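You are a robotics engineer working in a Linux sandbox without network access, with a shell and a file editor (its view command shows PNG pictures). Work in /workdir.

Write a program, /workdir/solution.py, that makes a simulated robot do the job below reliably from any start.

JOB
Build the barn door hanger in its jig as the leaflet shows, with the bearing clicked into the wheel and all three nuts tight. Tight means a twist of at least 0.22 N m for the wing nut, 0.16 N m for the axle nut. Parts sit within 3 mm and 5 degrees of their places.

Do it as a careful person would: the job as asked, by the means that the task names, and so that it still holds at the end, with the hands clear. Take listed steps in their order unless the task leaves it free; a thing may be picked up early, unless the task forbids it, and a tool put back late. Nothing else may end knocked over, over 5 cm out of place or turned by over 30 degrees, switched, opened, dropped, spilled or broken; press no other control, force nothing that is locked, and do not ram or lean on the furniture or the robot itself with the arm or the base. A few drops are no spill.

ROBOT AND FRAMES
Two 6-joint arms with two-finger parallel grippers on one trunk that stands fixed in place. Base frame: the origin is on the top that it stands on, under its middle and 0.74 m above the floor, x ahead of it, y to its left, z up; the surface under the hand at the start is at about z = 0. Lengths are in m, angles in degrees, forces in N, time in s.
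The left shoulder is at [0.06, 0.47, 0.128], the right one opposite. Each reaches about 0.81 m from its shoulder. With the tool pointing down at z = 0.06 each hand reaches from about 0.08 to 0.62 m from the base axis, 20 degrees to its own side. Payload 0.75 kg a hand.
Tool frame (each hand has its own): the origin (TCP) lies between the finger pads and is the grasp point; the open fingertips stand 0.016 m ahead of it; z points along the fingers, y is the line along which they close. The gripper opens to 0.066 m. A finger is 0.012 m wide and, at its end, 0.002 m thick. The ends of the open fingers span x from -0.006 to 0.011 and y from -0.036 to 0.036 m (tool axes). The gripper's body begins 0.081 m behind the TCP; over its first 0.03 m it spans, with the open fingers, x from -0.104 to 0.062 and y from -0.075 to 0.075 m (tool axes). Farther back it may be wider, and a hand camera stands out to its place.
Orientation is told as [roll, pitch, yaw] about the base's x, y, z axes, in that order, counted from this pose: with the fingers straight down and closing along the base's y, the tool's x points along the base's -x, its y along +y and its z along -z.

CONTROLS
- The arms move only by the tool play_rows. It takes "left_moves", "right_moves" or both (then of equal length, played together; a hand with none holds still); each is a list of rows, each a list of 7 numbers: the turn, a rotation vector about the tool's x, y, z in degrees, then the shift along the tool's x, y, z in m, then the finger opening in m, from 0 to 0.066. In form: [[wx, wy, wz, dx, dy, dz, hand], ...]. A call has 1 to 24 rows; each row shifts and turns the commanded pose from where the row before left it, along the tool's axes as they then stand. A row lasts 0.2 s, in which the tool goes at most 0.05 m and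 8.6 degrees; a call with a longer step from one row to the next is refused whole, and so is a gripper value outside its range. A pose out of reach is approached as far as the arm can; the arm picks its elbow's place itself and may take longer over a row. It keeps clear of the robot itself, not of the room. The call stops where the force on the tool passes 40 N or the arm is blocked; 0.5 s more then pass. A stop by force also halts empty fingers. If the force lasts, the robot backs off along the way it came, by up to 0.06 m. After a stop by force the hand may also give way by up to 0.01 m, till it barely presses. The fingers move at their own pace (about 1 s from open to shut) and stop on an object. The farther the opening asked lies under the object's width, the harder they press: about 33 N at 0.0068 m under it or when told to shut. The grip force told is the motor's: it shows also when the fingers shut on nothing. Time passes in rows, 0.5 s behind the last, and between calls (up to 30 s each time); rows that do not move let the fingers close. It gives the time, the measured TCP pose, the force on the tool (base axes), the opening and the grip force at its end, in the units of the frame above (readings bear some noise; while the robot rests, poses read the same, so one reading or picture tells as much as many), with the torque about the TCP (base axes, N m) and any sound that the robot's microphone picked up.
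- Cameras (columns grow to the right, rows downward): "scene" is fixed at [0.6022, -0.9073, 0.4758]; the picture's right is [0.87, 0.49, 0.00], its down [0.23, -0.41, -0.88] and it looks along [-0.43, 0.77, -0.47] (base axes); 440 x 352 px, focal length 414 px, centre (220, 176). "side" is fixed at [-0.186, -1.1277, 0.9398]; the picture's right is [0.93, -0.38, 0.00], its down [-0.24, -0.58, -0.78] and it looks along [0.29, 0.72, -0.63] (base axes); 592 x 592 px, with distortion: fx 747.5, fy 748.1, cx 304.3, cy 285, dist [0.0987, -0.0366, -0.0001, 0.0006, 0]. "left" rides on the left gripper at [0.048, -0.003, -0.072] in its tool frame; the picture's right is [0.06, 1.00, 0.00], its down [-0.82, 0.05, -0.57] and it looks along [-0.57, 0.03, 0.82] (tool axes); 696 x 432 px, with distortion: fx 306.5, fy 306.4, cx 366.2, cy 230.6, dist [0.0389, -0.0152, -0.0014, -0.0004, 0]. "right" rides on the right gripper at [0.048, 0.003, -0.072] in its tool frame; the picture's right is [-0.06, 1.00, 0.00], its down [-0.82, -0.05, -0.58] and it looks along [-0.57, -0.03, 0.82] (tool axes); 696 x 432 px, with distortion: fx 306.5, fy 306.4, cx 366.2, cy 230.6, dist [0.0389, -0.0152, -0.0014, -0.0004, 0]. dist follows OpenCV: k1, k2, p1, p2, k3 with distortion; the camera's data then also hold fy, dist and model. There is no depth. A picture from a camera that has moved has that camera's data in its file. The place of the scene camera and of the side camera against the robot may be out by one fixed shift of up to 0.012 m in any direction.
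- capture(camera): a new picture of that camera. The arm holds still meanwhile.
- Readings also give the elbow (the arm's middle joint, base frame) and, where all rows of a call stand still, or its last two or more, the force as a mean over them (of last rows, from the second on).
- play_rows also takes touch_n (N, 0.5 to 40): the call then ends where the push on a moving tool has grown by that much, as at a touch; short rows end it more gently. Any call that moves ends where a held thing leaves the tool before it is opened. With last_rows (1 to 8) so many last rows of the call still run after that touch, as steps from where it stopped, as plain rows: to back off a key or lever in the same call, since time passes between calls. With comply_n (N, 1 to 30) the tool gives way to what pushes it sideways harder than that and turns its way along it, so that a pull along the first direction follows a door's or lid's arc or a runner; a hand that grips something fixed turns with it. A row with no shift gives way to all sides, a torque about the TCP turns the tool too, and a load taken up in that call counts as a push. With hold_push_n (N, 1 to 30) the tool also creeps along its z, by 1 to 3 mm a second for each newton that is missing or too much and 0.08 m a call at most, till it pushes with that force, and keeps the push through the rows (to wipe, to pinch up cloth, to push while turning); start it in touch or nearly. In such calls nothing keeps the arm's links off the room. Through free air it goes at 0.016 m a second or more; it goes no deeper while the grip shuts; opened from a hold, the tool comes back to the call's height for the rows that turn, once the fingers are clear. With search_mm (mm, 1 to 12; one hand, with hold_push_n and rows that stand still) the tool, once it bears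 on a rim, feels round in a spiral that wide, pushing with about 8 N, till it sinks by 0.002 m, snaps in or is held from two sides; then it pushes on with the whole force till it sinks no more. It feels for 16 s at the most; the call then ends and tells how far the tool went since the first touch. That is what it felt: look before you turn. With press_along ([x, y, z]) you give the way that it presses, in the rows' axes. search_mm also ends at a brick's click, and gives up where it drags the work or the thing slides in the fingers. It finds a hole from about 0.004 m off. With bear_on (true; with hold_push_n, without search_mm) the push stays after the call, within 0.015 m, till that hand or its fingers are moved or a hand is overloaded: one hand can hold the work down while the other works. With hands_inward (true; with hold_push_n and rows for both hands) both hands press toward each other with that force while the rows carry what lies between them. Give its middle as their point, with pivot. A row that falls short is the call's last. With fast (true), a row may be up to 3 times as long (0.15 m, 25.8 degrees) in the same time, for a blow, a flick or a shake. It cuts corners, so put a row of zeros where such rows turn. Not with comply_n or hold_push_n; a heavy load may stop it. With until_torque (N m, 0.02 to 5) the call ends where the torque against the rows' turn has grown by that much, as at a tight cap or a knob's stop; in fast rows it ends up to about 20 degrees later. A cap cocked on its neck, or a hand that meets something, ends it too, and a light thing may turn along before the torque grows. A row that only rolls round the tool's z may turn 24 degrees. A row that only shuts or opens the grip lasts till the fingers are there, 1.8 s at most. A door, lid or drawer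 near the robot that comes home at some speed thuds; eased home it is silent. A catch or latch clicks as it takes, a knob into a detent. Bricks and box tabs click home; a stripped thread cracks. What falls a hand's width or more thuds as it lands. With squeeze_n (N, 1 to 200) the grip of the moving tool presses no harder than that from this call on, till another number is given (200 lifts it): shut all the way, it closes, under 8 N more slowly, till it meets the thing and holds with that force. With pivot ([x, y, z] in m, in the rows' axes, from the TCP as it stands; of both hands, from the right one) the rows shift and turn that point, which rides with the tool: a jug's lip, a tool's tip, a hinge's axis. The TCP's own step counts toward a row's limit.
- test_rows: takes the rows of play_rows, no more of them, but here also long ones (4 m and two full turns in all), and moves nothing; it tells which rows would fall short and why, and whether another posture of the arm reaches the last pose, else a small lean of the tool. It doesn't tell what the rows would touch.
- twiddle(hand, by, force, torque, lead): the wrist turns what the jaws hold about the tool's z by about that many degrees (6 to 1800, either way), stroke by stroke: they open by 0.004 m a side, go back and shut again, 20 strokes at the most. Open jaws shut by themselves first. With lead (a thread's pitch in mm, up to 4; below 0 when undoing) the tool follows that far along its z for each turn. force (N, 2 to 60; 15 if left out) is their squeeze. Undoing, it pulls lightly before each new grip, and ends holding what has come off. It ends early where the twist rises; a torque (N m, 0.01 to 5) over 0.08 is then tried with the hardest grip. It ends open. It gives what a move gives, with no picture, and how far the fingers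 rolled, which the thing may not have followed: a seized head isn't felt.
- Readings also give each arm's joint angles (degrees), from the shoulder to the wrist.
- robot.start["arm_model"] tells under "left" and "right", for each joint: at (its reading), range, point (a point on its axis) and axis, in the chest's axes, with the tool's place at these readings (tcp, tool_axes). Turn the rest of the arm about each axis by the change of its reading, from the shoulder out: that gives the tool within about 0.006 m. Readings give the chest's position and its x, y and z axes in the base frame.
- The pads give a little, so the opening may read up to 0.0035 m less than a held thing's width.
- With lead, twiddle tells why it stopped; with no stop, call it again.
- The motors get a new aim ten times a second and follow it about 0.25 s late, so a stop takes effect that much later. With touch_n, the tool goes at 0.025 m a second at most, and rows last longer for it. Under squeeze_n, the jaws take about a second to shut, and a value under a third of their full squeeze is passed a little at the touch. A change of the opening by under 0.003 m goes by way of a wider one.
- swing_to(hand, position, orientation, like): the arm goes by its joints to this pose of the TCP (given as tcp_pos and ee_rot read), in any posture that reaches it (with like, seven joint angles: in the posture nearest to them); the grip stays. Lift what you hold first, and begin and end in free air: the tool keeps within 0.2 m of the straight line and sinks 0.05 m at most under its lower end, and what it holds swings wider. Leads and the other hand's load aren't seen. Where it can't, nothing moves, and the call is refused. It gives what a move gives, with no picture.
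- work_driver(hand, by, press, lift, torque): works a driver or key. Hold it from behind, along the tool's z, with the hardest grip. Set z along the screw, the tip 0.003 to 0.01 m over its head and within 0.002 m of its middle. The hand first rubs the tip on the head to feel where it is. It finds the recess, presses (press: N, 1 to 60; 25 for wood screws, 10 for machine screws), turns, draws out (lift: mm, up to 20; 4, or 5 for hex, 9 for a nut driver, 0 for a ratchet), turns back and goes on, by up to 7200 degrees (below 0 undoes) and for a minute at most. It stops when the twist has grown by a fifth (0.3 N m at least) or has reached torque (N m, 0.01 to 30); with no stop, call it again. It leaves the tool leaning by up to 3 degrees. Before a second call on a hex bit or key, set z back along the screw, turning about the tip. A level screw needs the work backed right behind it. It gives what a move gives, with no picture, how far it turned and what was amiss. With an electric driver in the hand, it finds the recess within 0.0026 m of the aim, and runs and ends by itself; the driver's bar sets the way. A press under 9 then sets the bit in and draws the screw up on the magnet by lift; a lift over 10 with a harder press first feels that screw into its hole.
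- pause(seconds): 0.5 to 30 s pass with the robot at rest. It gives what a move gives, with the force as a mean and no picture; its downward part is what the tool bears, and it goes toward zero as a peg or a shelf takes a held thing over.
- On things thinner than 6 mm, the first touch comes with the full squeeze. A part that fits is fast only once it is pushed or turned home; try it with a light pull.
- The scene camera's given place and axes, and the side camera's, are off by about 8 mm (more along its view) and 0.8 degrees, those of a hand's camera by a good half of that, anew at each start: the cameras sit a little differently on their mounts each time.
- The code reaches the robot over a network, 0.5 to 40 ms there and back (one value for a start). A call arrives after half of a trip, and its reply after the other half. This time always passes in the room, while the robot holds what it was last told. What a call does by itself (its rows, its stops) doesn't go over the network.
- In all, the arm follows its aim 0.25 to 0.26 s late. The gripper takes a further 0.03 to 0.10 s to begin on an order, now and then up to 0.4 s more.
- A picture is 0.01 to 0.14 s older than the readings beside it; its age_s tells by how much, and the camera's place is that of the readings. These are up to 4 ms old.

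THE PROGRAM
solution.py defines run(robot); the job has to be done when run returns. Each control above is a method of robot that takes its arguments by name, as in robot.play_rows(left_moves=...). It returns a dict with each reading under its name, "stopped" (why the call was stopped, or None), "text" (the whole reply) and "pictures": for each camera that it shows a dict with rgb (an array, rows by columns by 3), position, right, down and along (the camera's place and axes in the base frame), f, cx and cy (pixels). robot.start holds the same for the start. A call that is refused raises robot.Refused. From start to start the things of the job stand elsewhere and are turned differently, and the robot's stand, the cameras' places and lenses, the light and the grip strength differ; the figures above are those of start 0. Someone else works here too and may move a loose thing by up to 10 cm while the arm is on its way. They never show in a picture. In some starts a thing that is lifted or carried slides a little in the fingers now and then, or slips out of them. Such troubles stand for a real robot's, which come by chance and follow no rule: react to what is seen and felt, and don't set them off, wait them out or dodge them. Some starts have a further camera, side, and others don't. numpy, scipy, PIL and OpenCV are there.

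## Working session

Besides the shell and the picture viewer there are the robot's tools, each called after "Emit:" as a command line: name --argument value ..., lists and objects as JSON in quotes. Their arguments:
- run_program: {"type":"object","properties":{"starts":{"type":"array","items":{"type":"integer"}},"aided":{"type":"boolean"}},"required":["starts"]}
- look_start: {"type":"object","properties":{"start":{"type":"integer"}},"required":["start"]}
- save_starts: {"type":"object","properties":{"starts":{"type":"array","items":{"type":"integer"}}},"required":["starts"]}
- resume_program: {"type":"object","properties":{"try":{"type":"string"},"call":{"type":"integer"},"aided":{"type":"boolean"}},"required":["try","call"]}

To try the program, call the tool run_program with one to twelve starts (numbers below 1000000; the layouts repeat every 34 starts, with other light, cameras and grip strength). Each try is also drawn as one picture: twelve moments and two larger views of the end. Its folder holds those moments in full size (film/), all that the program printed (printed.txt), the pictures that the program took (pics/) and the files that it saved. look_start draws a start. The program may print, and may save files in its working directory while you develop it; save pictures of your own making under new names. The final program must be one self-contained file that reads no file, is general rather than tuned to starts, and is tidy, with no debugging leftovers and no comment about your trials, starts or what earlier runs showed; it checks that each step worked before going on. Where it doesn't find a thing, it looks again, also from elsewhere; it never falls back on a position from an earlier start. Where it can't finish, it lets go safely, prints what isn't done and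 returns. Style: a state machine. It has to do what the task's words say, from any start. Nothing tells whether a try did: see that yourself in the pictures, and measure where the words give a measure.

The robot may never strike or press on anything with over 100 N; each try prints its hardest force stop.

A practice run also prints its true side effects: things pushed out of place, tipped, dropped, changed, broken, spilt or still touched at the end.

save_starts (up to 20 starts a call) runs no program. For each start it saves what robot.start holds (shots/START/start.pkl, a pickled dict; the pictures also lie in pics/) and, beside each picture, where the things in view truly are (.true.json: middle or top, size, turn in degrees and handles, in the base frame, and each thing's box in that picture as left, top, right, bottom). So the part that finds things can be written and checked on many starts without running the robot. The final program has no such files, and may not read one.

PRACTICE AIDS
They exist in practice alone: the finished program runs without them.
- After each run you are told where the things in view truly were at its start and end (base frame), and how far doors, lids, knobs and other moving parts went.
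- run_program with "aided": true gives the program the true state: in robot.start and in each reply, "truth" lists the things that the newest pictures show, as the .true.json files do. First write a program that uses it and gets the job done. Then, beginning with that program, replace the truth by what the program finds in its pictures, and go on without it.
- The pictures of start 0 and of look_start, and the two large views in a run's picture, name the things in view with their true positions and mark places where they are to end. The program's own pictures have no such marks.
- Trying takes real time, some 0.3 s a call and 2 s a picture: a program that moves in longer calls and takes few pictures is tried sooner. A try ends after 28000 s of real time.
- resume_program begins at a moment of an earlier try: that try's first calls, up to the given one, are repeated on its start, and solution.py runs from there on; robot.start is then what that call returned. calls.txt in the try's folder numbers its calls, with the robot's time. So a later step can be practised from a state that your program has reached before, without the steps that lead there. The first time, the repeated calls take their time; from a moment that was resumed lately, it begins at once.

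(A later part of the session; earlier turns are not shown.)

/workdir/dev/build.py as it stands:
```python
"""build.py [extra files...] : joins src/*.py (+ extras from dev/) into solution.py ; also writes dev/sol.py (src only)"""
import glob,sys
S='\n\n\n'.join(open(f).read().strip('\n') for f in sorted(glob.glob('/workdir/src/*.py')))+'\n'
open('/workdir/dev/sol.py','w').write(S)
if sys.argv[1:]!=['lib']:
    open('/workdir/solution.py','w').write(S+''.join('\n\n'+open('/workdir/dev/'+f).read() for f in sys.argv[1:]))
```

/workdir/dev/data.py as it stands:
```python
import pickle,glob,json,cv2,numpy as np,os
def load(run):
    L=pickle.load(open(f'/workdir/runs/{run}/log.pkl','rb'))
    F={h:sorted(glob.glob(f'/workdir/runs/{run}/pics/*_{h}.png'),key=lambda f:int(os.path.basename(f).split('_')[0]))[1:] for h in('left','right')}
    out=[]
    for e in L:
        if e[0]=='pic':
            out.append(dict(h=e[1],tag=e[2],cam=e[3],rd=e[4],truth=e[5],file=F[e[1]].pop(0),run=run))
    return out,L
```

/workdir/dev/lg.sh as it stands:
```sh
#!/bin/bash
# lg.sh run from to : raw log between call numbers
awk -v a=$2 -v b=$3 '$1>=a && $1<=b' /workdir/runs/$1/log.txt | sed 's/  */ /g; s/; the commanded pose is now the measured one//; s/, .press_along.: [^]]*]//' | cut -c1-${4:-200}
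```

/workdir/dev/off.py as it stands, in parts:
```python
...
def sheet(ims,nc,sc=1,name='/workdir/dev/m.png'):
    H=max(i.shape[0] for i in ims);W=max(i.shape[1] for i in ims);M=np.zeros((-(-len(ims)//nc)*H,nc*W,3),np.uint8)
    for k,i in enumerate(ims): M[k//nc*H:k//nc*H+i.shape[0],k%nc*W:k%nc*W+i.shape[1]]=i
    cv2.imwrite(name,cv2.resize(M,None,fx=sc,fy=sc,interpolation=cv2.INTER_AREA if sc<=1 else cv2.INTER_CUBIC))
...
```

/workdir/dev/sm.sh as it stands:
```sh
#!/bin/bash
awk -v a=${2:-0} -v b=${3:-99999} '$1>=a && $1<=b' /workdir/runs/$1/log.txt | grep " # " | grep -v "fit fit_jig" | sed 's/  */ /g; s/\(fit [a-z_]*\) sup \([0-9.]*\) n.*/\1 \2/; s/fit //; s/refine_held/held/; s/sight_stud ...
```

Emit:
run_program --starts '[155,156,157,159,163,165,166,169,187,186,180,198]'

```text
start 155: the program ran to its end; ended at 757 s after 597 calls; force stops 0; side effects: none; picture: runs/031_start155/film.png
truly, at the start (base frame, m): door stile middle [0.286, 0.02, 0.01], turned 107.0 degrees; spacer middle [0.307, -0.496, 0.005], turned 165.0 degrees; roller wheel middle [0.438, -0.313, 0.008], turned -176.0 degrees; washer middle [0.368, -0.445, 0.015], turned -45.0 degrees; wing nut middle [0.281, -0.214, 0.01], turned 48.0 degrees; wing nut middle [-0.073, -0.039, 0.01], turned 49.0 degrees; ball bearing middle [0.234, -0.384, 0.005], turned 142.0 degrees; axle nut middle [0.453, -0.544, 0.007], turned 101.0 degrees; leaflet middle [0.595, -0.176, 0.133], turned -55.0 degrees; hanger strap middle [0.137, -0.215, 0.039], turned -45.0 degrees
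truly, at the end (base frame, m): door stile middle [0.078, -0.154, 0.026], turned -45.0 degrees; spacer middle [0.214, -0.29, 0.022], turned -145.0 degrees; roller wheel middle [0.213, -0.29, 0.035], turned -127.0 degrees; washer middle [0.213, -0.29, 0.047], turned -38.0 degrees; wing nut middle [0.064, -0.141, 0.046], turned 149.0 degrees; wing nut middle [0.12, -0.197, 0.046], turned -26.0 degrees; ball bearing middle [0.213, -0.29, 0.041], turned 100.0 degrees; axle nut middle [0.213, -0.29, 0.056], turned -53.0 degrees
door stile: done
outer wing nut: done
inner wing nut: done
spacer: done
roller wheel: done
ball bearing: done
washer: done
axle nut: done
the hanger is built

start 156: the program ran to its end; ended at 700 s after 569 calls; force stops 0; side effects: none; picture: runs/031_start156/film.png
truly, at the start (base frame, m): door stile middle [0.42, 0.035, 0.01], turned -124.0 degrees; spacer middle [0.26, -0.272, 0.005], turned 124.0 degrees; roller wheel middle [0.295, -0.172, 0.008], turned -104.0 degrees; washer middle [0.195, -0.425, 0.015], turned -90.0 degrees; wing nut middle [0.15, 0.169, 0.01], turned 44.0 degrees; wing nut middle [0.218, 0.21, 0.01], turned -149.0 degrees; ball bearing middle [0.254, -0.449, 0.005], turned -77.0 degrees; axle nut middle [0.358, -0.27, 0.007], turned 110.0 degrees; hanger strap middle [0.195, -0.099, 0.039], turned -90.0 degrees; leaflet middle [0.537, -0.448, 0.133], turned -98.0 degrees
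truly, at the end (base frame, m): door stile middle [0.195, -0.016, 0.026], turned -90.0 degrees; spacer middle [0.194, -0.207, 0.022], turned 110.0 degrees; roller wheel middle [0.195, -0.206, 0.035], turned -83.0 degrees; washer middle [0.194, -0.206, 0.047], turned -28.0 degrees; wing nut middle [0.195, 0.005, 0.046], turned -176.0 degrees; wing nut middle [0.195, -0.075, 0.046], turned -131.0 degrees; ball bearing middle [0.195, -0.206, 0.041], turned -15.0 degrees; axle nut middle [0.194, -0.206, 0.056], turned -74.0 degrees; leaflet middle [0.537, -0.448, 0.133], turned -98.0 degrees
grasp: the fingers did not get down round the door stile
door stile: done
outer wing nut: done
inner wing nut: done
spacer: done
roller wheel: done
ball bearing: done
washer: done
axle nut: done
the hanger is built

start 157: the program ran to its end; ended at 855 s after 690 calls; force stops 0; side effects: none; picture: runs/031_start157/film.png
truly, at the start (base frame, m): door stile middle [0.35, 0.12, 0.01], turned 164.0 degrees; spacer middle [0.283, -0.248, 0.005], turned -67.0 degrees; roller wheel middle [0.334, -0.061, 0.008], turned 163.0 degrees; washer middle [0.195, -0.425, 0.015], turned -90.0 degrees; wing nut middle [0.279, 0.272, 0.01], turned 12.0 degrees; wing nut middle [0.218, 0.315, 0.01], turned -146.0 degrees; ball bearing middle [0.312, -0.524, 0.005], turned -108.0 degrees; axle nut middle [0.357, -0.195, 0.007], turned 153.0 degrees; hanger strap middle [0.195, -0.099, 0.039], turned -90.0 degrees; leaflet middle [0.519, -0.445, 0.133], turned -96.0 degrees
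truly, at the end (base frame, m): door stile middle [0.195, -0.016, 0.026], turned -91.0 degrees; spacer middle [0.194, -0.206, 0.022], turned -66.0 degrees; roller wheel middle [0.195, -0.206, 0.035], turned 165.0 degrees; washer middle [0.195, -0.206, 0.047], turned -27.0 degrees; wing nut middle [0.195, 0.005, 0.046], turned 3.0 degrees; wing nut middle [0.195, -0.075, 0.046], turned -131.0 degrees; ball bearing middle [0.195, -0.206, 0.041], turned 1.0 degrees; axle nut middle [0.194, -0.206, 0.056], turned -41.0 degrees; leaflet middle [0.519, -0.445, 0.133], turned -96.0 degrees
door stile: done
outer wing nut: done
inner wing nut: done
spacer: done
roller wheel: done
ball bearing: done
washer: done
axle nut: done
the hanger is built

start 159: the program ran to its end; ended at 727 s after 580 calls; force stops 0; side effects: none; picture: runs/031_start159/film.png
truly, at the start (base frame, m): door stile middle [0.389, 0.03, 0.01], turned -10.0 degrees; spacer middle [0.255, -0.284, 0.005], turned 26.0 degrees; roller wheel middle [0.298, -0.186, 0.008], turned -94.0 degrees; washer middle [0.189, -0.427, 0.015], turned -91.0 degrees; wing nut middle [0.412, 0.176, 0.01], turned -48.0 degrees; wing nut middle [0.253, 0.205, 0.01], turned 129.0 degrees; ball bearing middle [0.28, -0.438, 0.005], turned -120.0 degrees; axle nut middle [0.19, -0.332, 0.007], turned -157.0 degrees; leaflet middle [0.499, -0.429, 0.133], turned -90.0 degrees; hanger strap middle [0.195, -0.099, 0.039], turned -90.0 degrees
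truly, at the end (base frame, m): door stile middle [0.194, -0.016, 0.026], turned -90.0 degrees; spacer middle [0.194, -0.206, 0.022], turned 13.0 degrees; roller wheel middle [0.194, -0.206, 0.035], turned -76.0 degrees; washer middle [0.194, -0.206, 0.047], turned -28.0 degrees; wing nut middle [0.195, -0.075, 0.046], turned 53.0 degrees; wing nut middle [0.195, 0.005, 0.046], turned -177.0 degrees; ball bearing middle [0.194, -0.206, 0.041], turned -56.0 degrees; axle nut middle [0.194, -0.206, 0.056], turned -3.0 degrees; leaflet middle [0.499, -0.429, 0.133], turned -90.0 degrees
door stile: done
outer wing nut: done
inner wing nut: done
spacer: done
roller wheel: done
ball bearing: done
washer: done
axle nut: done
the hanger is built

start 163: the program ran to its end; ended at 725 s after 616 calls; force stops 0; side effects: none; picture: runs/031_start163/film.png
truly, at the start (base frame, m): door stile middle [0.372, 0.021, 0.01], turned -139.0 degrees; spacer middle [0.249, -0.398, 0.005], turned -47.0 degrees; roller wheel middle [0.303, -0.148, 0.008], turned -138.0 degrees; washer middle [0.195, -0.425, 0.015], turned -90.0 degrees; wing nut middle [0.342, 0.279, 0.01], turned -55.0 degrees; wing nut middle [0.227, 0.201, 0.01], turned -87.0 degrees; ball bearing middle [0.102, -0.077, 0.005], turned -134.0 degrees; axle nut middle [0.364, -0.253, 0.007], turned -84.0 degrees; hanger strap middle [0.195, -0.099, 0.039], turned -90.0 degrees; leaflet middle [0.535, -0.461, 0.133], turned -98.0 degrees
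truly, at the end (base frame, m): door stile middle [0.196, -0.015, 0.026], turned -90.0 degrees; spacer middle [0.195, -0.207, 0.022], turned 0.0 degrees; roller wheel middle [0.194, -0.206, 0.035], turned -120.0 degrees; washer middle [0.194, -0.207, 0.047], turned -36.0 degrees; wing nut middle [0.195, 0.004, 0.046], turned 8.0 degrees; wing nut middle [0.195, -0.076, 0.046], turned -8.0 degrees; ball bearing middle [0.194, -0.206, 0.041], turned -164.0 degrees; axle nut middle [0.194, -0.207, 0.056], turned 105.0 degrees; leaflet middle [0.535, -0.461, 0.133], turned -98.0 degrees
door stile: done
outer wing nut: done
inner wing nut: done
spacer: done
roller wheel: done
ball bearing: done
washer: done
grasp: the axle nut has slipped
axle nut: done
the hanger is built

start 165: the program ran to its end; ended at 773 s after 608 calls; force stops 0; side effects: none; picture: runs/031_start165/film.png
truly, at the start (base frame, m): door stile middle [0.103, -0.239, 0.01], turned 17.0 degrees; spacer middle [0.214, 0.111, 0.005], turned -134.0 degrees; roller wheel middle [0.142, 0.2, 0.008], turned 7.0 degrees; washer middle [-0.085, 0.233, 0.015], turned 135.0 degrees; wing nut middle [0.304, -0.047, 0.01], turned 115.0 degrees; wing nut middle [0.34, -0.131, 0.01], turned -7.0 degrees; ball bearing middle [-0.006, 0.297, 0.005], turned -154.0 degrees; axle nut middle [-0.233, 0.147, 0.007], turned 106.0 degrees; hanger strap middle [0.146, 0.003, 0.039], turned 135.0 degrees
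truly, at the end (base frame, m): door stile middle [0.204, -0.057, 0.026], turned 135.0 degrees; spacer middle [0.07, 0.079, 0.022], turned -178.0 degrees; roller wheel middle [0.07, 0.079, 0.035], turned 73.0 degrees; washer middle [0.07, 0.079, 0.047], turned 164.0 degrees; wing nut middle [0.162, -0.014, 0.046], turned -12.0 degrees; wing nut middle [0.219, -0.071, 0.046], turned 146.0 degrees; ball bearing middle [0.07, 0.079, 0.041], turned -65.0 degrees; axle nut middle [0.07, 0.079, 0.056], turned 169.0 degrees
door stile: done
outer wing nut: done
inner wing nut: done
spacer: done
roller wheel: done
ball bearing: done
washer: done
axle nut: done
the hanger is built

start 166: the program ran to its end; ended at 694 s after 563 calls; force stops 0; side effects: none; picture: runs/031_start166/film.png
truly, at the start (base frame, m): door stile middle [0.379, 0.196, 0.01], turned 151.0 degrees; spacer middle [0.144, -0.195, 0.005], turned -116.0 degrees; roller wheel middle [0.392, -0.038, 0.008], turned 163.0 degrees; washer middle [0.244, -0.376, 0.015], turned -90.0 degrees; wing nut middle [0.118, 0.212, 0.01], turned 145.0 degrees; wing nut middle [0.216, 0.243, 0.01], turned 96.0 degrees; ball bearing middle [0.415, -0.36, 0.005], turned -15.0 degrees; axle nut middle [0.099, -0.091, 0.007], turned 68.0 degrees; hanger strap middle [0.245, -0.049, 0.039], turned -90.0 degrees; leaflet middle [0.594, -0.417, 0.133], turned -98.0 degrees
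truly, at the end (base frame, m): door stile middle [0.245, 0.036, 0.026], turned -89.0 degrees; spacer middle [0.245, -0.155, 0.022], turned -103.0 degrees; roller wheel middle [0.244, -0.155, 0.035], turned 178.0 degrees; washer middle [0.245, -0.156, 0.047], turned -31.0 degrees; wing nut middle [0.245, -0.025, 0.046], turned -165.0 degrees; wing nut middle [0.245, 0.055, 0.046], turned -167.0 degrees; ball bearing middle [0.244, -0.155, 0.041], turned 29.0 degrees; axle nut middle [0.244, -0.156, 0.056], turned -166.0 degrees; leaflet middle [0.594, -0.417, 0.133], turned -98.0 degrees
door stile: done
outer wing nut: done
inner wing nut: done
spacer: done
roller wheel: done
ball bearing: done
washer: done
axle nut: done
the hanger is built

start 169: the program ran to its end; ended at 693 s after 571 calls; force stops 0; side effects: none; picture: runs/031_start169/film.png
truly, at the start (base frame, m): door stile middle [0.332, 0.213, 0.01], turned -16.0 degrees; spacer middle [0.332, -0.216, 0.005], turned -157.0 degrees; roller wheel middle [0.212, -0.455, 0.008], turned -173.0 degrees; washer middle [0.249, -0.377, 0.015], turned -86.0 degrees; wing nut middle [0.141, 0.2, 0.01], turned 56.0 degrees; wing nut middle [0.209, 0.343, 0.01], turned -79.0 degrees; ball bearing middle [0.471, -0.12, 0.005], turned 28.0 degrees; axle nut middle [0.251, -0.28, 0.007], turned -105.0 degrees; hanger strap middle [0.245, -0.049, 0.039], turned -90.0 degrees; leaflet middle [0.589, -0.388, 0.133], turned -100.0 degrees
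truly, at the end (base frame, m): door stile middle [0.245, 0.036, 0.026], turned -91.0 degrees; spacer middle [0.245, -0.155, 0.022], turned -157.0 degrees; roller wheel middle [0.244, -0.155, 0.035], turned -113.0 degrees; washer middle [0.245, -0.155, 0.047], turned -33.0 degrees; wing nut middle [0.245, -0.025, 0.046], turned -171.0 degrees; wing nut middle [0.245, 0.055, 0.046], turned 13.0 degrees; ball bearing middle [0.244, -0.155, 0.041], turned 58.0 degrees; axle nut middle [0.245, -0.156, 0.056], turned 44.0 degrees; leaflet middle [0.589, -0.388, 0.133], turned -100.0 degrees
door stile: done
outer wing nut: done
inner wing nut: done
spacer: done
roller wheel: done
ball bearing: done
washer: done
axle nut: done
the hanger is built

start 187: the program ran to its end; ended at 814 s after 637 calls; force stops 0; side effects: none; picture: runs/031_start187/film.png
truly, at the start (base frame, m): door stile middle [0.139, 0.145, 0.01], turned 164.0 degrees; spacer middle [0.477, -0.409, 0.005], turned 156.0 degrees; roller wheel middle [0.282, -0.151, 0.008], turned -46.0 degrees; washer middle [0.37, -0.444, 0.015], turned -49.0 degrees; wing nut middle [0.14, -0.102, 0.01], turned 44.0 degrees; ball bearing middle [0.233, -0.544, 0.005], turned 0.0 degrees; axle nut middle [0.451, -0.301, 0.007], turned -34.0 degrees; hanger strap middle [0.137, -0.215, 0.039], turned -45.0 degrees; leaflet middle [0.621, -0.229, 0.133], turned -57.0 degrees
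truly, at the end (base frame, m): door stile middle [0.078, -0.154, 0.026], turned -45.0 degrees; spacer middle [0.212, -0.291, 0.022], turned -154.0 degrees; roller wheel middle [0.212, -0.29, 0.035], turned -57.0 degrees; washer middle [0.212, -0.29, 0.047], turned -88.0 degrees; wing nut middle [0.064, -0.141, 0.046], turned 171.0 degrees; wing nut middle [0.12, -0.198, 0.046], turned -26.0 degrees; ball bearing middle [0.212, -0.29, 0.041], turned 78.0 degrees; axle nut middle [0.212, -0.291, 0.056], turned -161.0 degrees
regrip: the fingers closed to 0 mm, not on the door stile
door stile: done
outer wing nut: done
inner wing nut: done
spacer: done
roller wheel: done
ball bearing: done
washer: done
axle nut: done
the hanger is built

start 186: the program ran to its end; ended at 724 s after 598 calls; force stops 0; side effects: none; picture: runs/031_start186/film.png
truly, at the start (base frame, m): door stile middle [0.378, 0.095, 0.01], turned 180.0 degrees; spacer middle [0.412, -0.158, 0.005], turned -127.0 degrees; roller wheel middle [0.016, -0.2, 0.008], turned -75.0 degrees; washer middle [0.195, -0.425, 0.015], turned -90.0 degrees; wing nut middle [0.208, 0.209, 0.01], turned 116.0 degrees; wing nut middle [0.322, -0.03, 0.01], turned -98.0 degrees; ball bearing middle [0.387, -0.082, 0.005], turned -49.0 degrees; axle nut middle [0.287, -0.24, 0.007], turned 127.0 degrees; leaflet middle [0.515, -0.403, 0.133], turned -91.0 degrees; hanger strap middle [0.195, -0.099, 0.039], turned -90.0 degrees
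truly, at the end (base frame, m): door stile middle [0.196, -0.016, 0.026], turned -91.0 degrees; spacer middle [0.195, -0.206, 0.022], turned -112.0 degrees; roller wheel middle [0.195, -0.207, 0.035], turned -112.0 degrees; washer middle [0.195, -0.207, 0.047], turned -27.0 degrees; wing nut middle [0.195, 0.004, 0.046], turned -169.0 degrees; wing nut middle [0.195, -0.076, 0.046], turned -26.0 degrees; ball bearing middle [0.195, -0.207, 0.041], turned -39.0 degrees; axle nut middle [0.194, -0.207, 0.056], turned -65.0 degrees; leaflet middle [0.517, -0.402, 0.133], turned -91.0 degrees
door stile: done
outer wing nut: done
inner wing nut: done
spacer: done
aim: stopped in row 10 (right hand): the held thing left the tool; the commanded pose is now the measured one
roller wheel: done
ball bearing: done
washer: done
axle nut: done
the hanger is built

start 180: the program ran to its end; ended at 746 s after 588 calls; force stops 0; side effects: none; picture: runs/031_start180/film.png
truly, at the start (base frame, m): door stile middle [0.331, 0.2, 0.01], turned 13.0 degrees; spacer middle [0.213, -0.065, 0.005], turned -137.0 degrees; roller wheel middle [0.245, -0.145, 0.008], turned -110.0 degrees; washer middle [0.145, -0.375, 0.015], turned -90.0 degrees; wing nut middle [0.273, -0.011, 0.01], turned -1.0 degrees; wing nut middle [0.109, 0.208, 0.01], turned -163.0 degrees; ball bearing middle [0.325, -0.165, 0.005], turned -82.0 degrees; axle nut middle [0.224, -0.28, 0.007], turned 27.0 degrees; hanger strap middle [0.145, -0.049, 0.039], turned -90.0 degrees; leaflet middle [0.495, -0.403, 0.133], turned -100.0 degrees
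truly, at the end (base frame, m): door stile middle [0.145, 0.036, 0.026], turned -90.0 degrees; spacer middle [0.145, -0.155, 0.022], turned 133.0 degrees; roller wheel middle [0.144, -0.155, 0.035], turned -80.0 degrees; washer middle [0.145, -0.156, 0.047], turned -35.0 degrees; wing nut middle [0.145, 0.055, 0.046], turned -2.0 degrees; wing nut middle [0.145, -0.025, 0.046], turned -2.0 degrees; ball bearing middle [0.144, -0.155, 0.041], turned -55.0 degrees; axle nut middle [0.145, -0.156, 0.056], turned -169.0 degrees; leaflet middle [0.495, -0.403, 0.133], turned -100.0 degrees
door stile: done
outer wing nut: done
inner wing nut: done
spacer: done
roller wheel: done
ball bearing: done
washer: done
axle nut: done
the hanger is built

start 198: the program ran to its end; ended at 708 s after 555 calls; force stops 0; side effects: none; picture: runs/031_start198/film.png
truly, at the start (base frame, m): door stile middle [0.296, 0.059, 0.01], turned -66.0 degrees; spacer middle [0.079, -0.225, 0.005], turned 34.0 degrees; roller wheel middle [0.24, -0.269, 0.008], turned -24.0 degrees; washer middle [0.138, -0.377, 0.015], turned -95.0 degrees; wing nut middle [0.273, 0.328, 0.01], turned 35.0 degrees; wing nut middle [0.251, 0.236, 0.01], turned 167.0 degrees; ball bearing middle [0.283, -0.103, 0.005], turned -15.0 degrees; axle nut middle [0.302, -0.362, 0.007], turned 113.0 degrees; hanger strap middle [0.145, -0.049, 0.039], turned -90.0 degrees; leaflet middle [0.486, -0.405, 0.133], turned -103.0 degrees
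truly, at the end (base frame, m): door stile middle [0.145, 0.036, 0.026], turned -90.0 degrees; spacer middle [0.144, -0.155, 0.022], turned 34.0 degrees; roller wheel middle [0.145, -0.155, 0.035], turned 22.0 degrees; wing nut middle [0.145, -0.025, 0.046], turned -7.0 degrees; wing nut middle [0.145, 0.055, 0.046], turned 177.0 degrees; ball bearing middle [0.145, -0.155, 0.041], turned -1.0 degrees; axle nut middle [0.144, -0.156, 0.056], turned -51.0 degrees; leaflet middle [0.486, -0.405, 0.133], turned -103.0 degrees
door stile: done
outer wing nut: done
inner wing nut: done
spacer: done
roller wheel: done
ball bearing: done
washer: done
axle nut: done
the hanger is built
```

```bash
cd /workdir && python3 dev/rep.py 031; dev/sm.sh 031_start187 90 175 | cut -c1-260; dev/sm.sh 031_start156 90 130 | cut -c1-260
```

```text
155 cal 1.43 Fz 22.0 CLICK:ball | RELAY:inner@252 APPRO:inner@262 AIM:inner@276
156 cal 1.59 Fz 15.0 CLICK:ball | RECOV:door@101 APPRO:door@105 seek:door@132 seek:space@372 seek:ball@445 seek:axle@527
157 cal 2.29 Fz 19.0 CLICK:ball | seek:door@124 REGRI:door@132 SEARC:door@147 APPRO:door@153 AIM:door@171 seek:door@185 AIM:door@186 seek:door@208 RELAY:door@209 APPRO:door@219 APPRO:door@223 AIM:door@238 seek:inner@381 OOR:washe@591
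159 cal 1.74 Fz 15.0 CLICK:ball | SEARC:door@97 APPRO:door@104
163 cal 2.02 Fz 18.0 CLICK:ball | RECOV:axle@533 SEARC:axle@536 APPRO:axle@541 seek:axle@570
165 cal 1.9 Fz 16.0 INSERT:space | seek:axle@535
166 cal 2.24 Fz 21.0 INSERT:space | 
169 cal 1.95 Fz 18.0 INSERT:rolle | 
180 cal 1.89 Fz 17.0 CLICK:ball | SEARC:space@331 APPRO:space@336 OOR:washe@484
186 cal 1.83 Fz 18.0 CLICK:ball | RECOV:rolle@383 SEARC:rolle@386 APPRO:rolle@391 AIM:rolle@406
187 cal 1.64 Fz 19.0 INSERT:ball | RELAY:door@110 APPRO:door@120 AIM:door@137 REGRI:door@161 RECOV:door@170 RELAY:inner@287 APPRO:inner@301 AIM:inner@319
198 cal 2.07 Fz 15.0 CLICK:ball | seek:door@124
 cal [0.92 0.89 0.58 1. 1.37 1.64 0.8 1.07 0.6 0.6 ] [ 0.24 -0.12 -0.26 -1.41 0.18 4.9 -0.21 -0.07 -0.78] [ 0.7 0.01 0.31 -3.17 0.97 -0.52 0.11 -0;
93 TAKE_STOCK parts door stile[134. 140. 0.] roller wheel[ 278. -157. 0.] washer[ 365. -448. 13.] spacer[ 471. -413. 0.] ball bearing[ 227. -548. 0.] axle nut[;
93 CHOOSE plan left cost 4.09 [-76.99 339.74 20. -60.64 0. 0. ];
94 APPROACH refine 0.74;
99 GRASP held 0.88; hold [ 3.6 -0.08 18.97] under 36.5 yaw 0.3;
110 AIM hold [ 3.6 -0.08 18.97] under 36.5 yaw 0.3;
110 RELAY 
118 CHOOSE plan right cost 0.20 [ 64.2 556.77 20. 34.01 0. 0. ];
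120 APPROACH refine 0.79;
125 GRASP held 0.59; hold [ 1.8 0.2 18.65] under 34.7 yaw 1.1;
137 AIM held 0.61; ss 0.97; ss 0.83; plan right cost 0.15 [ 87.54 314.02 69.71 -48.44 -0.22 0.19]; hold [ 1.87 0.04 18.72] under 62.4 yaw 1.1;
144 INSERT under 17.3 off [ -0.82 -0.85 -33.7 ];
156 RELEASE 
158 CHECK ss 0.67; ss 0.55; find_on_stud 0.28; height 33.9;
161 REGRIP EXC Trouble('the fingers closed to 0 mm, not on the door stile');
170 RECOVER 
171 RELEASE 
173 CHECK 

 cal [0.53 1.4 0.43 0.54 0.99 1.59 0.58 0.58 1.23 0.83] [ 0.93 0.62 -0.01 0.54 0.92 -2.89 -0.25 -0.07 -0.47] [ 1.27 0.48 -0.26 -2.91 -2.36 3.38 -0;
91 TAKE_STOCK parts door stile[424. 39. 0.] spacer[ 268. -270. 0.] roller wheel[ 302. -170. 0.] ball bearing[ 265. -450. 0.] axle nut[ 365. -269. 0.] washer[ 2;
91 CHOOSE plan left cost 0.30 [-50.1 565.61 20. 72.9 0. 0. ];
92 APPROACH refine 0.75;
96 GRASP EXC Trouble('the fingers did not get down round the door stile');
101 RECOVER 
104 CHOOSE plan left cost 2.74 [-49.95 563.19 20. 72.9 0. 0. ];
105 APPROACH refine 0.82;
109 GRASP held 0.32; hold [ 3.88 0.15 18.6 ] under 36.1 yaw 179.7;
122 AIM held 0.19; ss 0.74; ss 0.60; plan left cost 0.03 [-73.81 508.14 69.54 15.8 -2.18 1.38]; hold [ 3.88 0.15 18.6 ] under 65.5 yaw 179.7;
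128 INSERT 
```

```bash
cd /workdir && dev/sm.sh 031_start157 90 260 | cut -c1-260; dev/lg.sh 031_start157 114 146 150 | grep -v "# fit"; dev/lg.sh 031_start156 96 102 150; cat dev/v1.py
```

```text
 cal [0.75 2.06 0.63 0.66 1.01 1.53 0.9 0.73 2.29 1.31 0.59] [-0.6 1.37 -0.12 4.15 0.26 -2.53 -0.39 -0.15 -0.78] [-0.21 0.44 -0.47 0.89 -1.15 -2.2;
93 TAKE_STOCK parts door stile[355. 126. 0.] spacer[ 290. -246. 0.] ball bearing[ 320. -524. 0.] roller wheel[338. -59. 0.] axle nut[ 362. -193. 0.] wing nut[2;
93 CHOOSE plan left cost 0.23 [-49.59 450.94 20. 145.97 0. 0. ];
94 APPROACH refine 0.45;
98 GRASP held 0.23; hold [ 3.68 0. 19.81] under 35.4 yaw 179.6;
109 AIM held 0.22; ss 0.69; ss 0.86; plan left cost 0.03 [-73.88 506.12 70.82 16.71 0.4 -0.31]; hold [ 3.68 0. 19.81] under 63.7 yaw 179.6;
115 INSERT under 41.9 off [-2.8 3.52 -9.07];
127 RELEASE 
129 CHECK ss 0.39; ss 0.31; find_on_stud 0.31; height 31.9;
132 REGRIP 
142 RELEASE 
144 CHECK ss 0.41; ss 0.29; find_on_stud 0.19; height 31.9;
147 SEARCH refine 0.40; refine 0.35; refine 0.45; refine 0.35; refine 0.43; refine 0.36; refine 0.21; refine 0.24; parts spacer[ 290. -246. 0.] ball bearing[ 320. -524. 0.] roller wheel[338. -59. 0.] axle nut[ 362. -193. 0.] wing nut[222. 320. 0.] wing nut[28;
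152 CHOOSE plan right cost 13.39 [ 73.06 489.52 37. -16.13 0. 0. ];
153 APPROACH refine 0.29;
157 GRASP held 0.15; hold [ 4.17 0. 17.53] under 49.5 yaw 1.4;
171 AIM held 0.17; ss 0.72; ss 0.61; plan right cost 0.03 [ 73.07 481.64 68.58 -18.52 0.78 -0.4 ]; hold [ 4.17 0. 17.53] under 61.7 yaw 1.4;
177 INSERT under 56.0 off [-12.02 0.04 5.05];
186 AIM held 0.24; ss 0.69; ss 0.81; plan right cost 0.03 [ 73.08 482.03 68.58 -18.52 0.78 -0.4 ]; hold [ 4.17 0. 17.53] under 63.5 yaw 1.4;
192 INSERT under 54.6 off [-10.95 -1.5 3.61];
209 RELAY 
218 CHOOSE plan right cost 0.04 [113.69 310.74 20. -8.75 0. 0. ];
219 APPROACH refine 0.84;
222 CHOOSE plan right cost 0.04 [113.06 296. 20. -10.24 0. 0. ];
223 APPROACH refine 0.79;
227 GRASP held 0.66; hold [ 2.12 0.01 18.51] under 38.3 yaw 0.0;
238 AIM held 0.75; ss 0.85; ss 0.69; plan right cost 0.03 [ 73.06 480.48 69.33 -17.13 -0.14 0.74]; hold [ 2.3 -0.03 18.36] under 62.8 yaw -0.0;
245 INSERT under 18.2 off [ 0.15 -0.09 -32.81];
259 RELEASE 

114 139s l move<aim 3 | 193.1 -18.1 96.7 | -3.1 -2.0 -90.7 |F -4 13 -2 |T 0.15 |g 53.1 33 
115 140s l move<aim 1 | 192.3 -20.1 92.2 | -3.2 -2.8 -91.7 |F -0 -1 3 |T 0.11 |g 53.1 33 
115 # plan left cost 0.03 [-73.88 506.12 70.82 16.71 0.4 -0.31] stroke 0
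115 # hold [ 3.68 0. 19.81] under 63.7 yaw 179.6
115 # STATE INSERT door stile cpu 23
116 140s l nudge<sink<insert 1 | 191.9 -19.8 87.3 | -3.2 -2.7 -91.6 |F -0 -2 1 |T 0.15 |g 53.1 33 
117 141s l nudge<sink<insert 1 | 191.7 -19.2 83.5 | -3.2 -2.7 -91.7 |F 0 -1 3 |T 0.14 |g 53.1 33 
118 142s l nudge<sink<insert 1 | 191.8 -19.7 83.0 | -3.4 -2.3 -91.9 |F -4 12 -1 |T 0.11 |g 53.1 33 
119 142s l nudge<sink<insert 1 | 192.0 -20.3 83.1 | -3.3 -2.5 -91.9 |F 3 -11 7 |T 0.11 |g 53.1 33 
120 143s l nudge<sink<insert 1 | 192.0 -20.2 83.2 | -3.2 -2.6 -91.9 |F 3 -11 6 |T 0.10 |g 53.1 33 
121 144s l nudge<sink<insert 1 | 192.0 -20.3 83.1 | -3.2 -2.7 -91.9 |F 2 -10 7 |T 0.13 |g 53.1 33 
122 144s l nudge<sink<insert 1 | 192.0 -20.2 83.1 | -3.1 -2.9 -92.0 |F 2 -11 6 |T 0.12 |g 53.5 33 
123 145s l nudge<sink<insert 1 | 192.0 -20.2 83.1 | -3.1 -3.1 -92.0 |F 3 -9 9 |T 0.12 |g 53.1 33 
124 155s l insert 2 | 189.8 -13.8 71.4 | -2.1 -5.7 -93.2 |F -0 3 0 |T -0.04 |g 53.1 33 {'hold_push_n': 8, 'search_mm': 4} {'stopped': 'stopped in row 
125 155s l nudge<sink<lower 1 | 189.6 -13.8 71.2 | -1.8 -6.3 -93.2 |F 3 -4 11 |T -0.10 |g 53.1 32 
126 156s l nudge<sink<lower 1 | 189.6 -13.9 70.9 | -1.7 -6.7 -93.2 |F 2 0 16 |T -0.10 |g 53.1 32 
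127 157s l ease<lower<insert 1 | 189.7 -14.4 70.7 | -1.6 -6.8 -93.2 |F 0 4 11 |T -0.11 |g 53.1 33 
127 # under 41.9 off [-2.8 3.52 -9.07]
127 # STATE RELEASE door stile cpu 23
128 158s l set_grip<release 2 | 189.8 -14.5 63.8 | -1.7 -6.5 -93.1 |F 1 -1 3 |T -0.11 |g 66.0 0 
129 159s l move<rise<release 2 | 188.7 -14.5 89.5 | -1.8 -6.3 -93.5 |F 1 -0 -5 |T -0.08 |g 66.0 0 
129 # STATE CHECK door stile cpu 23
130 160s l travel<check 3 | 187.3 6.1 97.0 | -3.7 -2.2 -93.8 |F 2 -7 1 |T 0.05 |g 66.0 0 
131 161s l look<look<check 1 | 187.3 6.3 96.8 | -3.7 -2.1 -93.8 |F 1 -3 0 |T 0.12 |g 66.0 0 
132 # height 31.9
132 # STATE REGRIP door stile cpu 23
133 allows<first_allowed<plan_upright test_rows every row is in reach
134 162s l travel<come_over_stud<regrip 3 | 192.3 -16.5 95.8 | -3.1 -2.3 -90.7 |F -2 7 2 |T -0.10 |g 66.0 0 
135 163s l move<come_over_stud<regrip 1 | 190.5 -18.4 85.0 | -3.6 -2.5 -90.4 |F 0 -1 3 |T -0.14 |g 66.0 0 
136 163s l nudge<sink<regrip 1 | 190.3 -18.2 77.2 | -3.7 -2.5 -90.1 |F -0 -1 4 |T -0.09 |g 66.0 0 
137 164s l nudge<sink<regrip 1 | 192.1 -18.2 69.3 | -3.7 -2.5 -89.8 |F -1 -2 3 |T 0.05 |g 66.0 0 
138 165s l nudge<sink<regrip 1 | 192.2 -16.5 62.5 | -3.7 -2.5 -89.7 |F -1 -1 3 |T 0.14 |g 66.0 0 
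139 166s l nudge<sink<regrip 1 | 193.2 -15.7 58.7 | -3.9 -1.8 -89.6 |F -4 12 -2 |T 0.09 |g 66.0 0 
140 167s l set_grip<close_on<regrip 2 | 191.5 -16.4 58.7 | -4.1 -1.8 -89.9 |F -4 12 0 |T 0.15 |g 53.8 33 
141 168s l nudge<sink<lower 1 | 191.4 -16.5 58.6 | -3.9 -2.4 -89.9 |F 2 -2 14 |T 0.08 |g 53.8 33 
142 169s l ease<lower<regrip 1 | 191.5 -16.5 58.5 | -3.9 -2.4 -89.9 |F -0 0 9 |T 0.02 |g 53.8 33 
142 # STATE RELEASE door stile cpu 23
143 170s l set_grip<release 2 | 191.7 -17.3 56.0 | -3.8 -2.6 -89.9 |F -0 0 3 |T 0.08 |g 66.0 0 
144 171s l move<rise<release 2 | 191.9 -15.9 88.0 | -3.9 -2.5 -90.2 |F -0 -1 -5 |T 0.14 |g 66.0 0 
144 # STATE CHECK door stile cpu 23
145 172s l travel<check 3 | 194.7 4.9 94.3 | -3.6 -1.7 -90.0 |F 2 -9 2 |T 0.10 |g 66.0 0 
146 172s l look<look<check 1 | 194.8 4.9 94.0 | -3.6 -1.7 -90.0 |F 2 -10 1 |T 0.08 |g 66.0 0 
96 allows<approach test_rows every row is in reach
96 # STATE GRASP door stile cpu 23
97 121s l move<grasp 1 | 415.6 29.5 47.6 | 1.2 -0.5 -126.4 |F 14 -16 -0 |T -0.08 |g 66.1 0 
98 122s l nudge<sink<grasp 1 | 415.9 27.9 43.1 | 1.8 -0.6 -126.4 |F 9 -10 1 |T -0.06 |g 66.1 0 
99 122s l nudge<sink<grasp 1 | 414.3 30.0 30.6 | 1.6 -0.6 -126.4 |F 9 -13 -1 |T 0.10 |g 66.1 0 
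100 123s l nudge<sink<grasp 1 | 413.6 30.9 24.6 | 1.6 -0.6 -126.4 |F 9 -12 1 |T 0.06 |g 66.1 0 
101 124s l nudge<sink<grasp 1 | 412.9 31.6 18.1 | 1.8 -0.6 -126.4 |F 10 -14 2 |T 0.10 |g 66.1 0 
101 # EXC Trouble('the fingers did not get down round the door stile')
101 # STATE RECOVER door stile cpu 23
102 124s l recover 1 | 412.9 31.6 18.2 | 1.8 -0.6 -126.4 |F 11 -14 1 |T 0.09 |g 66.1 0 
"""v1.py run half n... : crops round the step's stud (or the part) of looks n"""
from off import *
run=sys.argv[1];half=float(sys.argv[2])*1e-3;ns=[int(x) for x in sys.argv[3:]];ims=[]
for l,v in looks(run):
    if l['n'] in ns:
        st=STEPS[min(l['step'],7)]
        pt=l['part'][:3,3] if l['state']=='approach' else carry(l['jig'],[st.x,0,st.seat+0.008]) if l['state'] in('check','aim') else l['tool'][:3,3]
        ims.append(crop(v,pt,half,text=f"{l['n']} {l['state']}") if half else v.rgb[...,::-1])
sheet(ims,4 if half else 2)
```

```bash
cd /workdir && ls runs/031_start157/ov | head -24 | tr '\n' ' '; ls runs/031_start187/ov | head -24| tr '\n' ' '; cd dev; python3 - <<'E'
from off import *
R='/workdir/runs/'
sheet([cv2.imread(R+f) for f in ['031_start157/ov/0097.jpg','031_start157/ov/0113.jpg','031_start157/ov/0132.jpg','031_start187/ov/0161.jpg']],2,0.65)
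E
```

```text
0062.jpg 0067.jpg 0071.jpg 0075.jpg 0080.jpg 0085.jpg 0089.jpg 0093.jpg 0097.jpg 0109.jpg 0113.jpg 0132.jpg 0147.jpg 0152.jpg 0156.jpg 0171.jpg 0175.jpg 0190.jpg 0222.jpg 0226.jpg 0238.jpg 0243.jpg 0264.jpg 0270.jpg 0060.jpg 0065.jpg 0069.jpg 0073.jpg 0080.jpg 0085.jpg 0089.jpg 0093.jpg 0098.jpg 0110.jpg 0124.jpg 0137.jpg 0142.jpg 0161.jpg 0176.jpg 0182.jpg 0193.jpg 0198.jpg 0267.jpg 0274.jpg 0287.jpg 0305.jpg 0319.jpg 0324.jpg 
```

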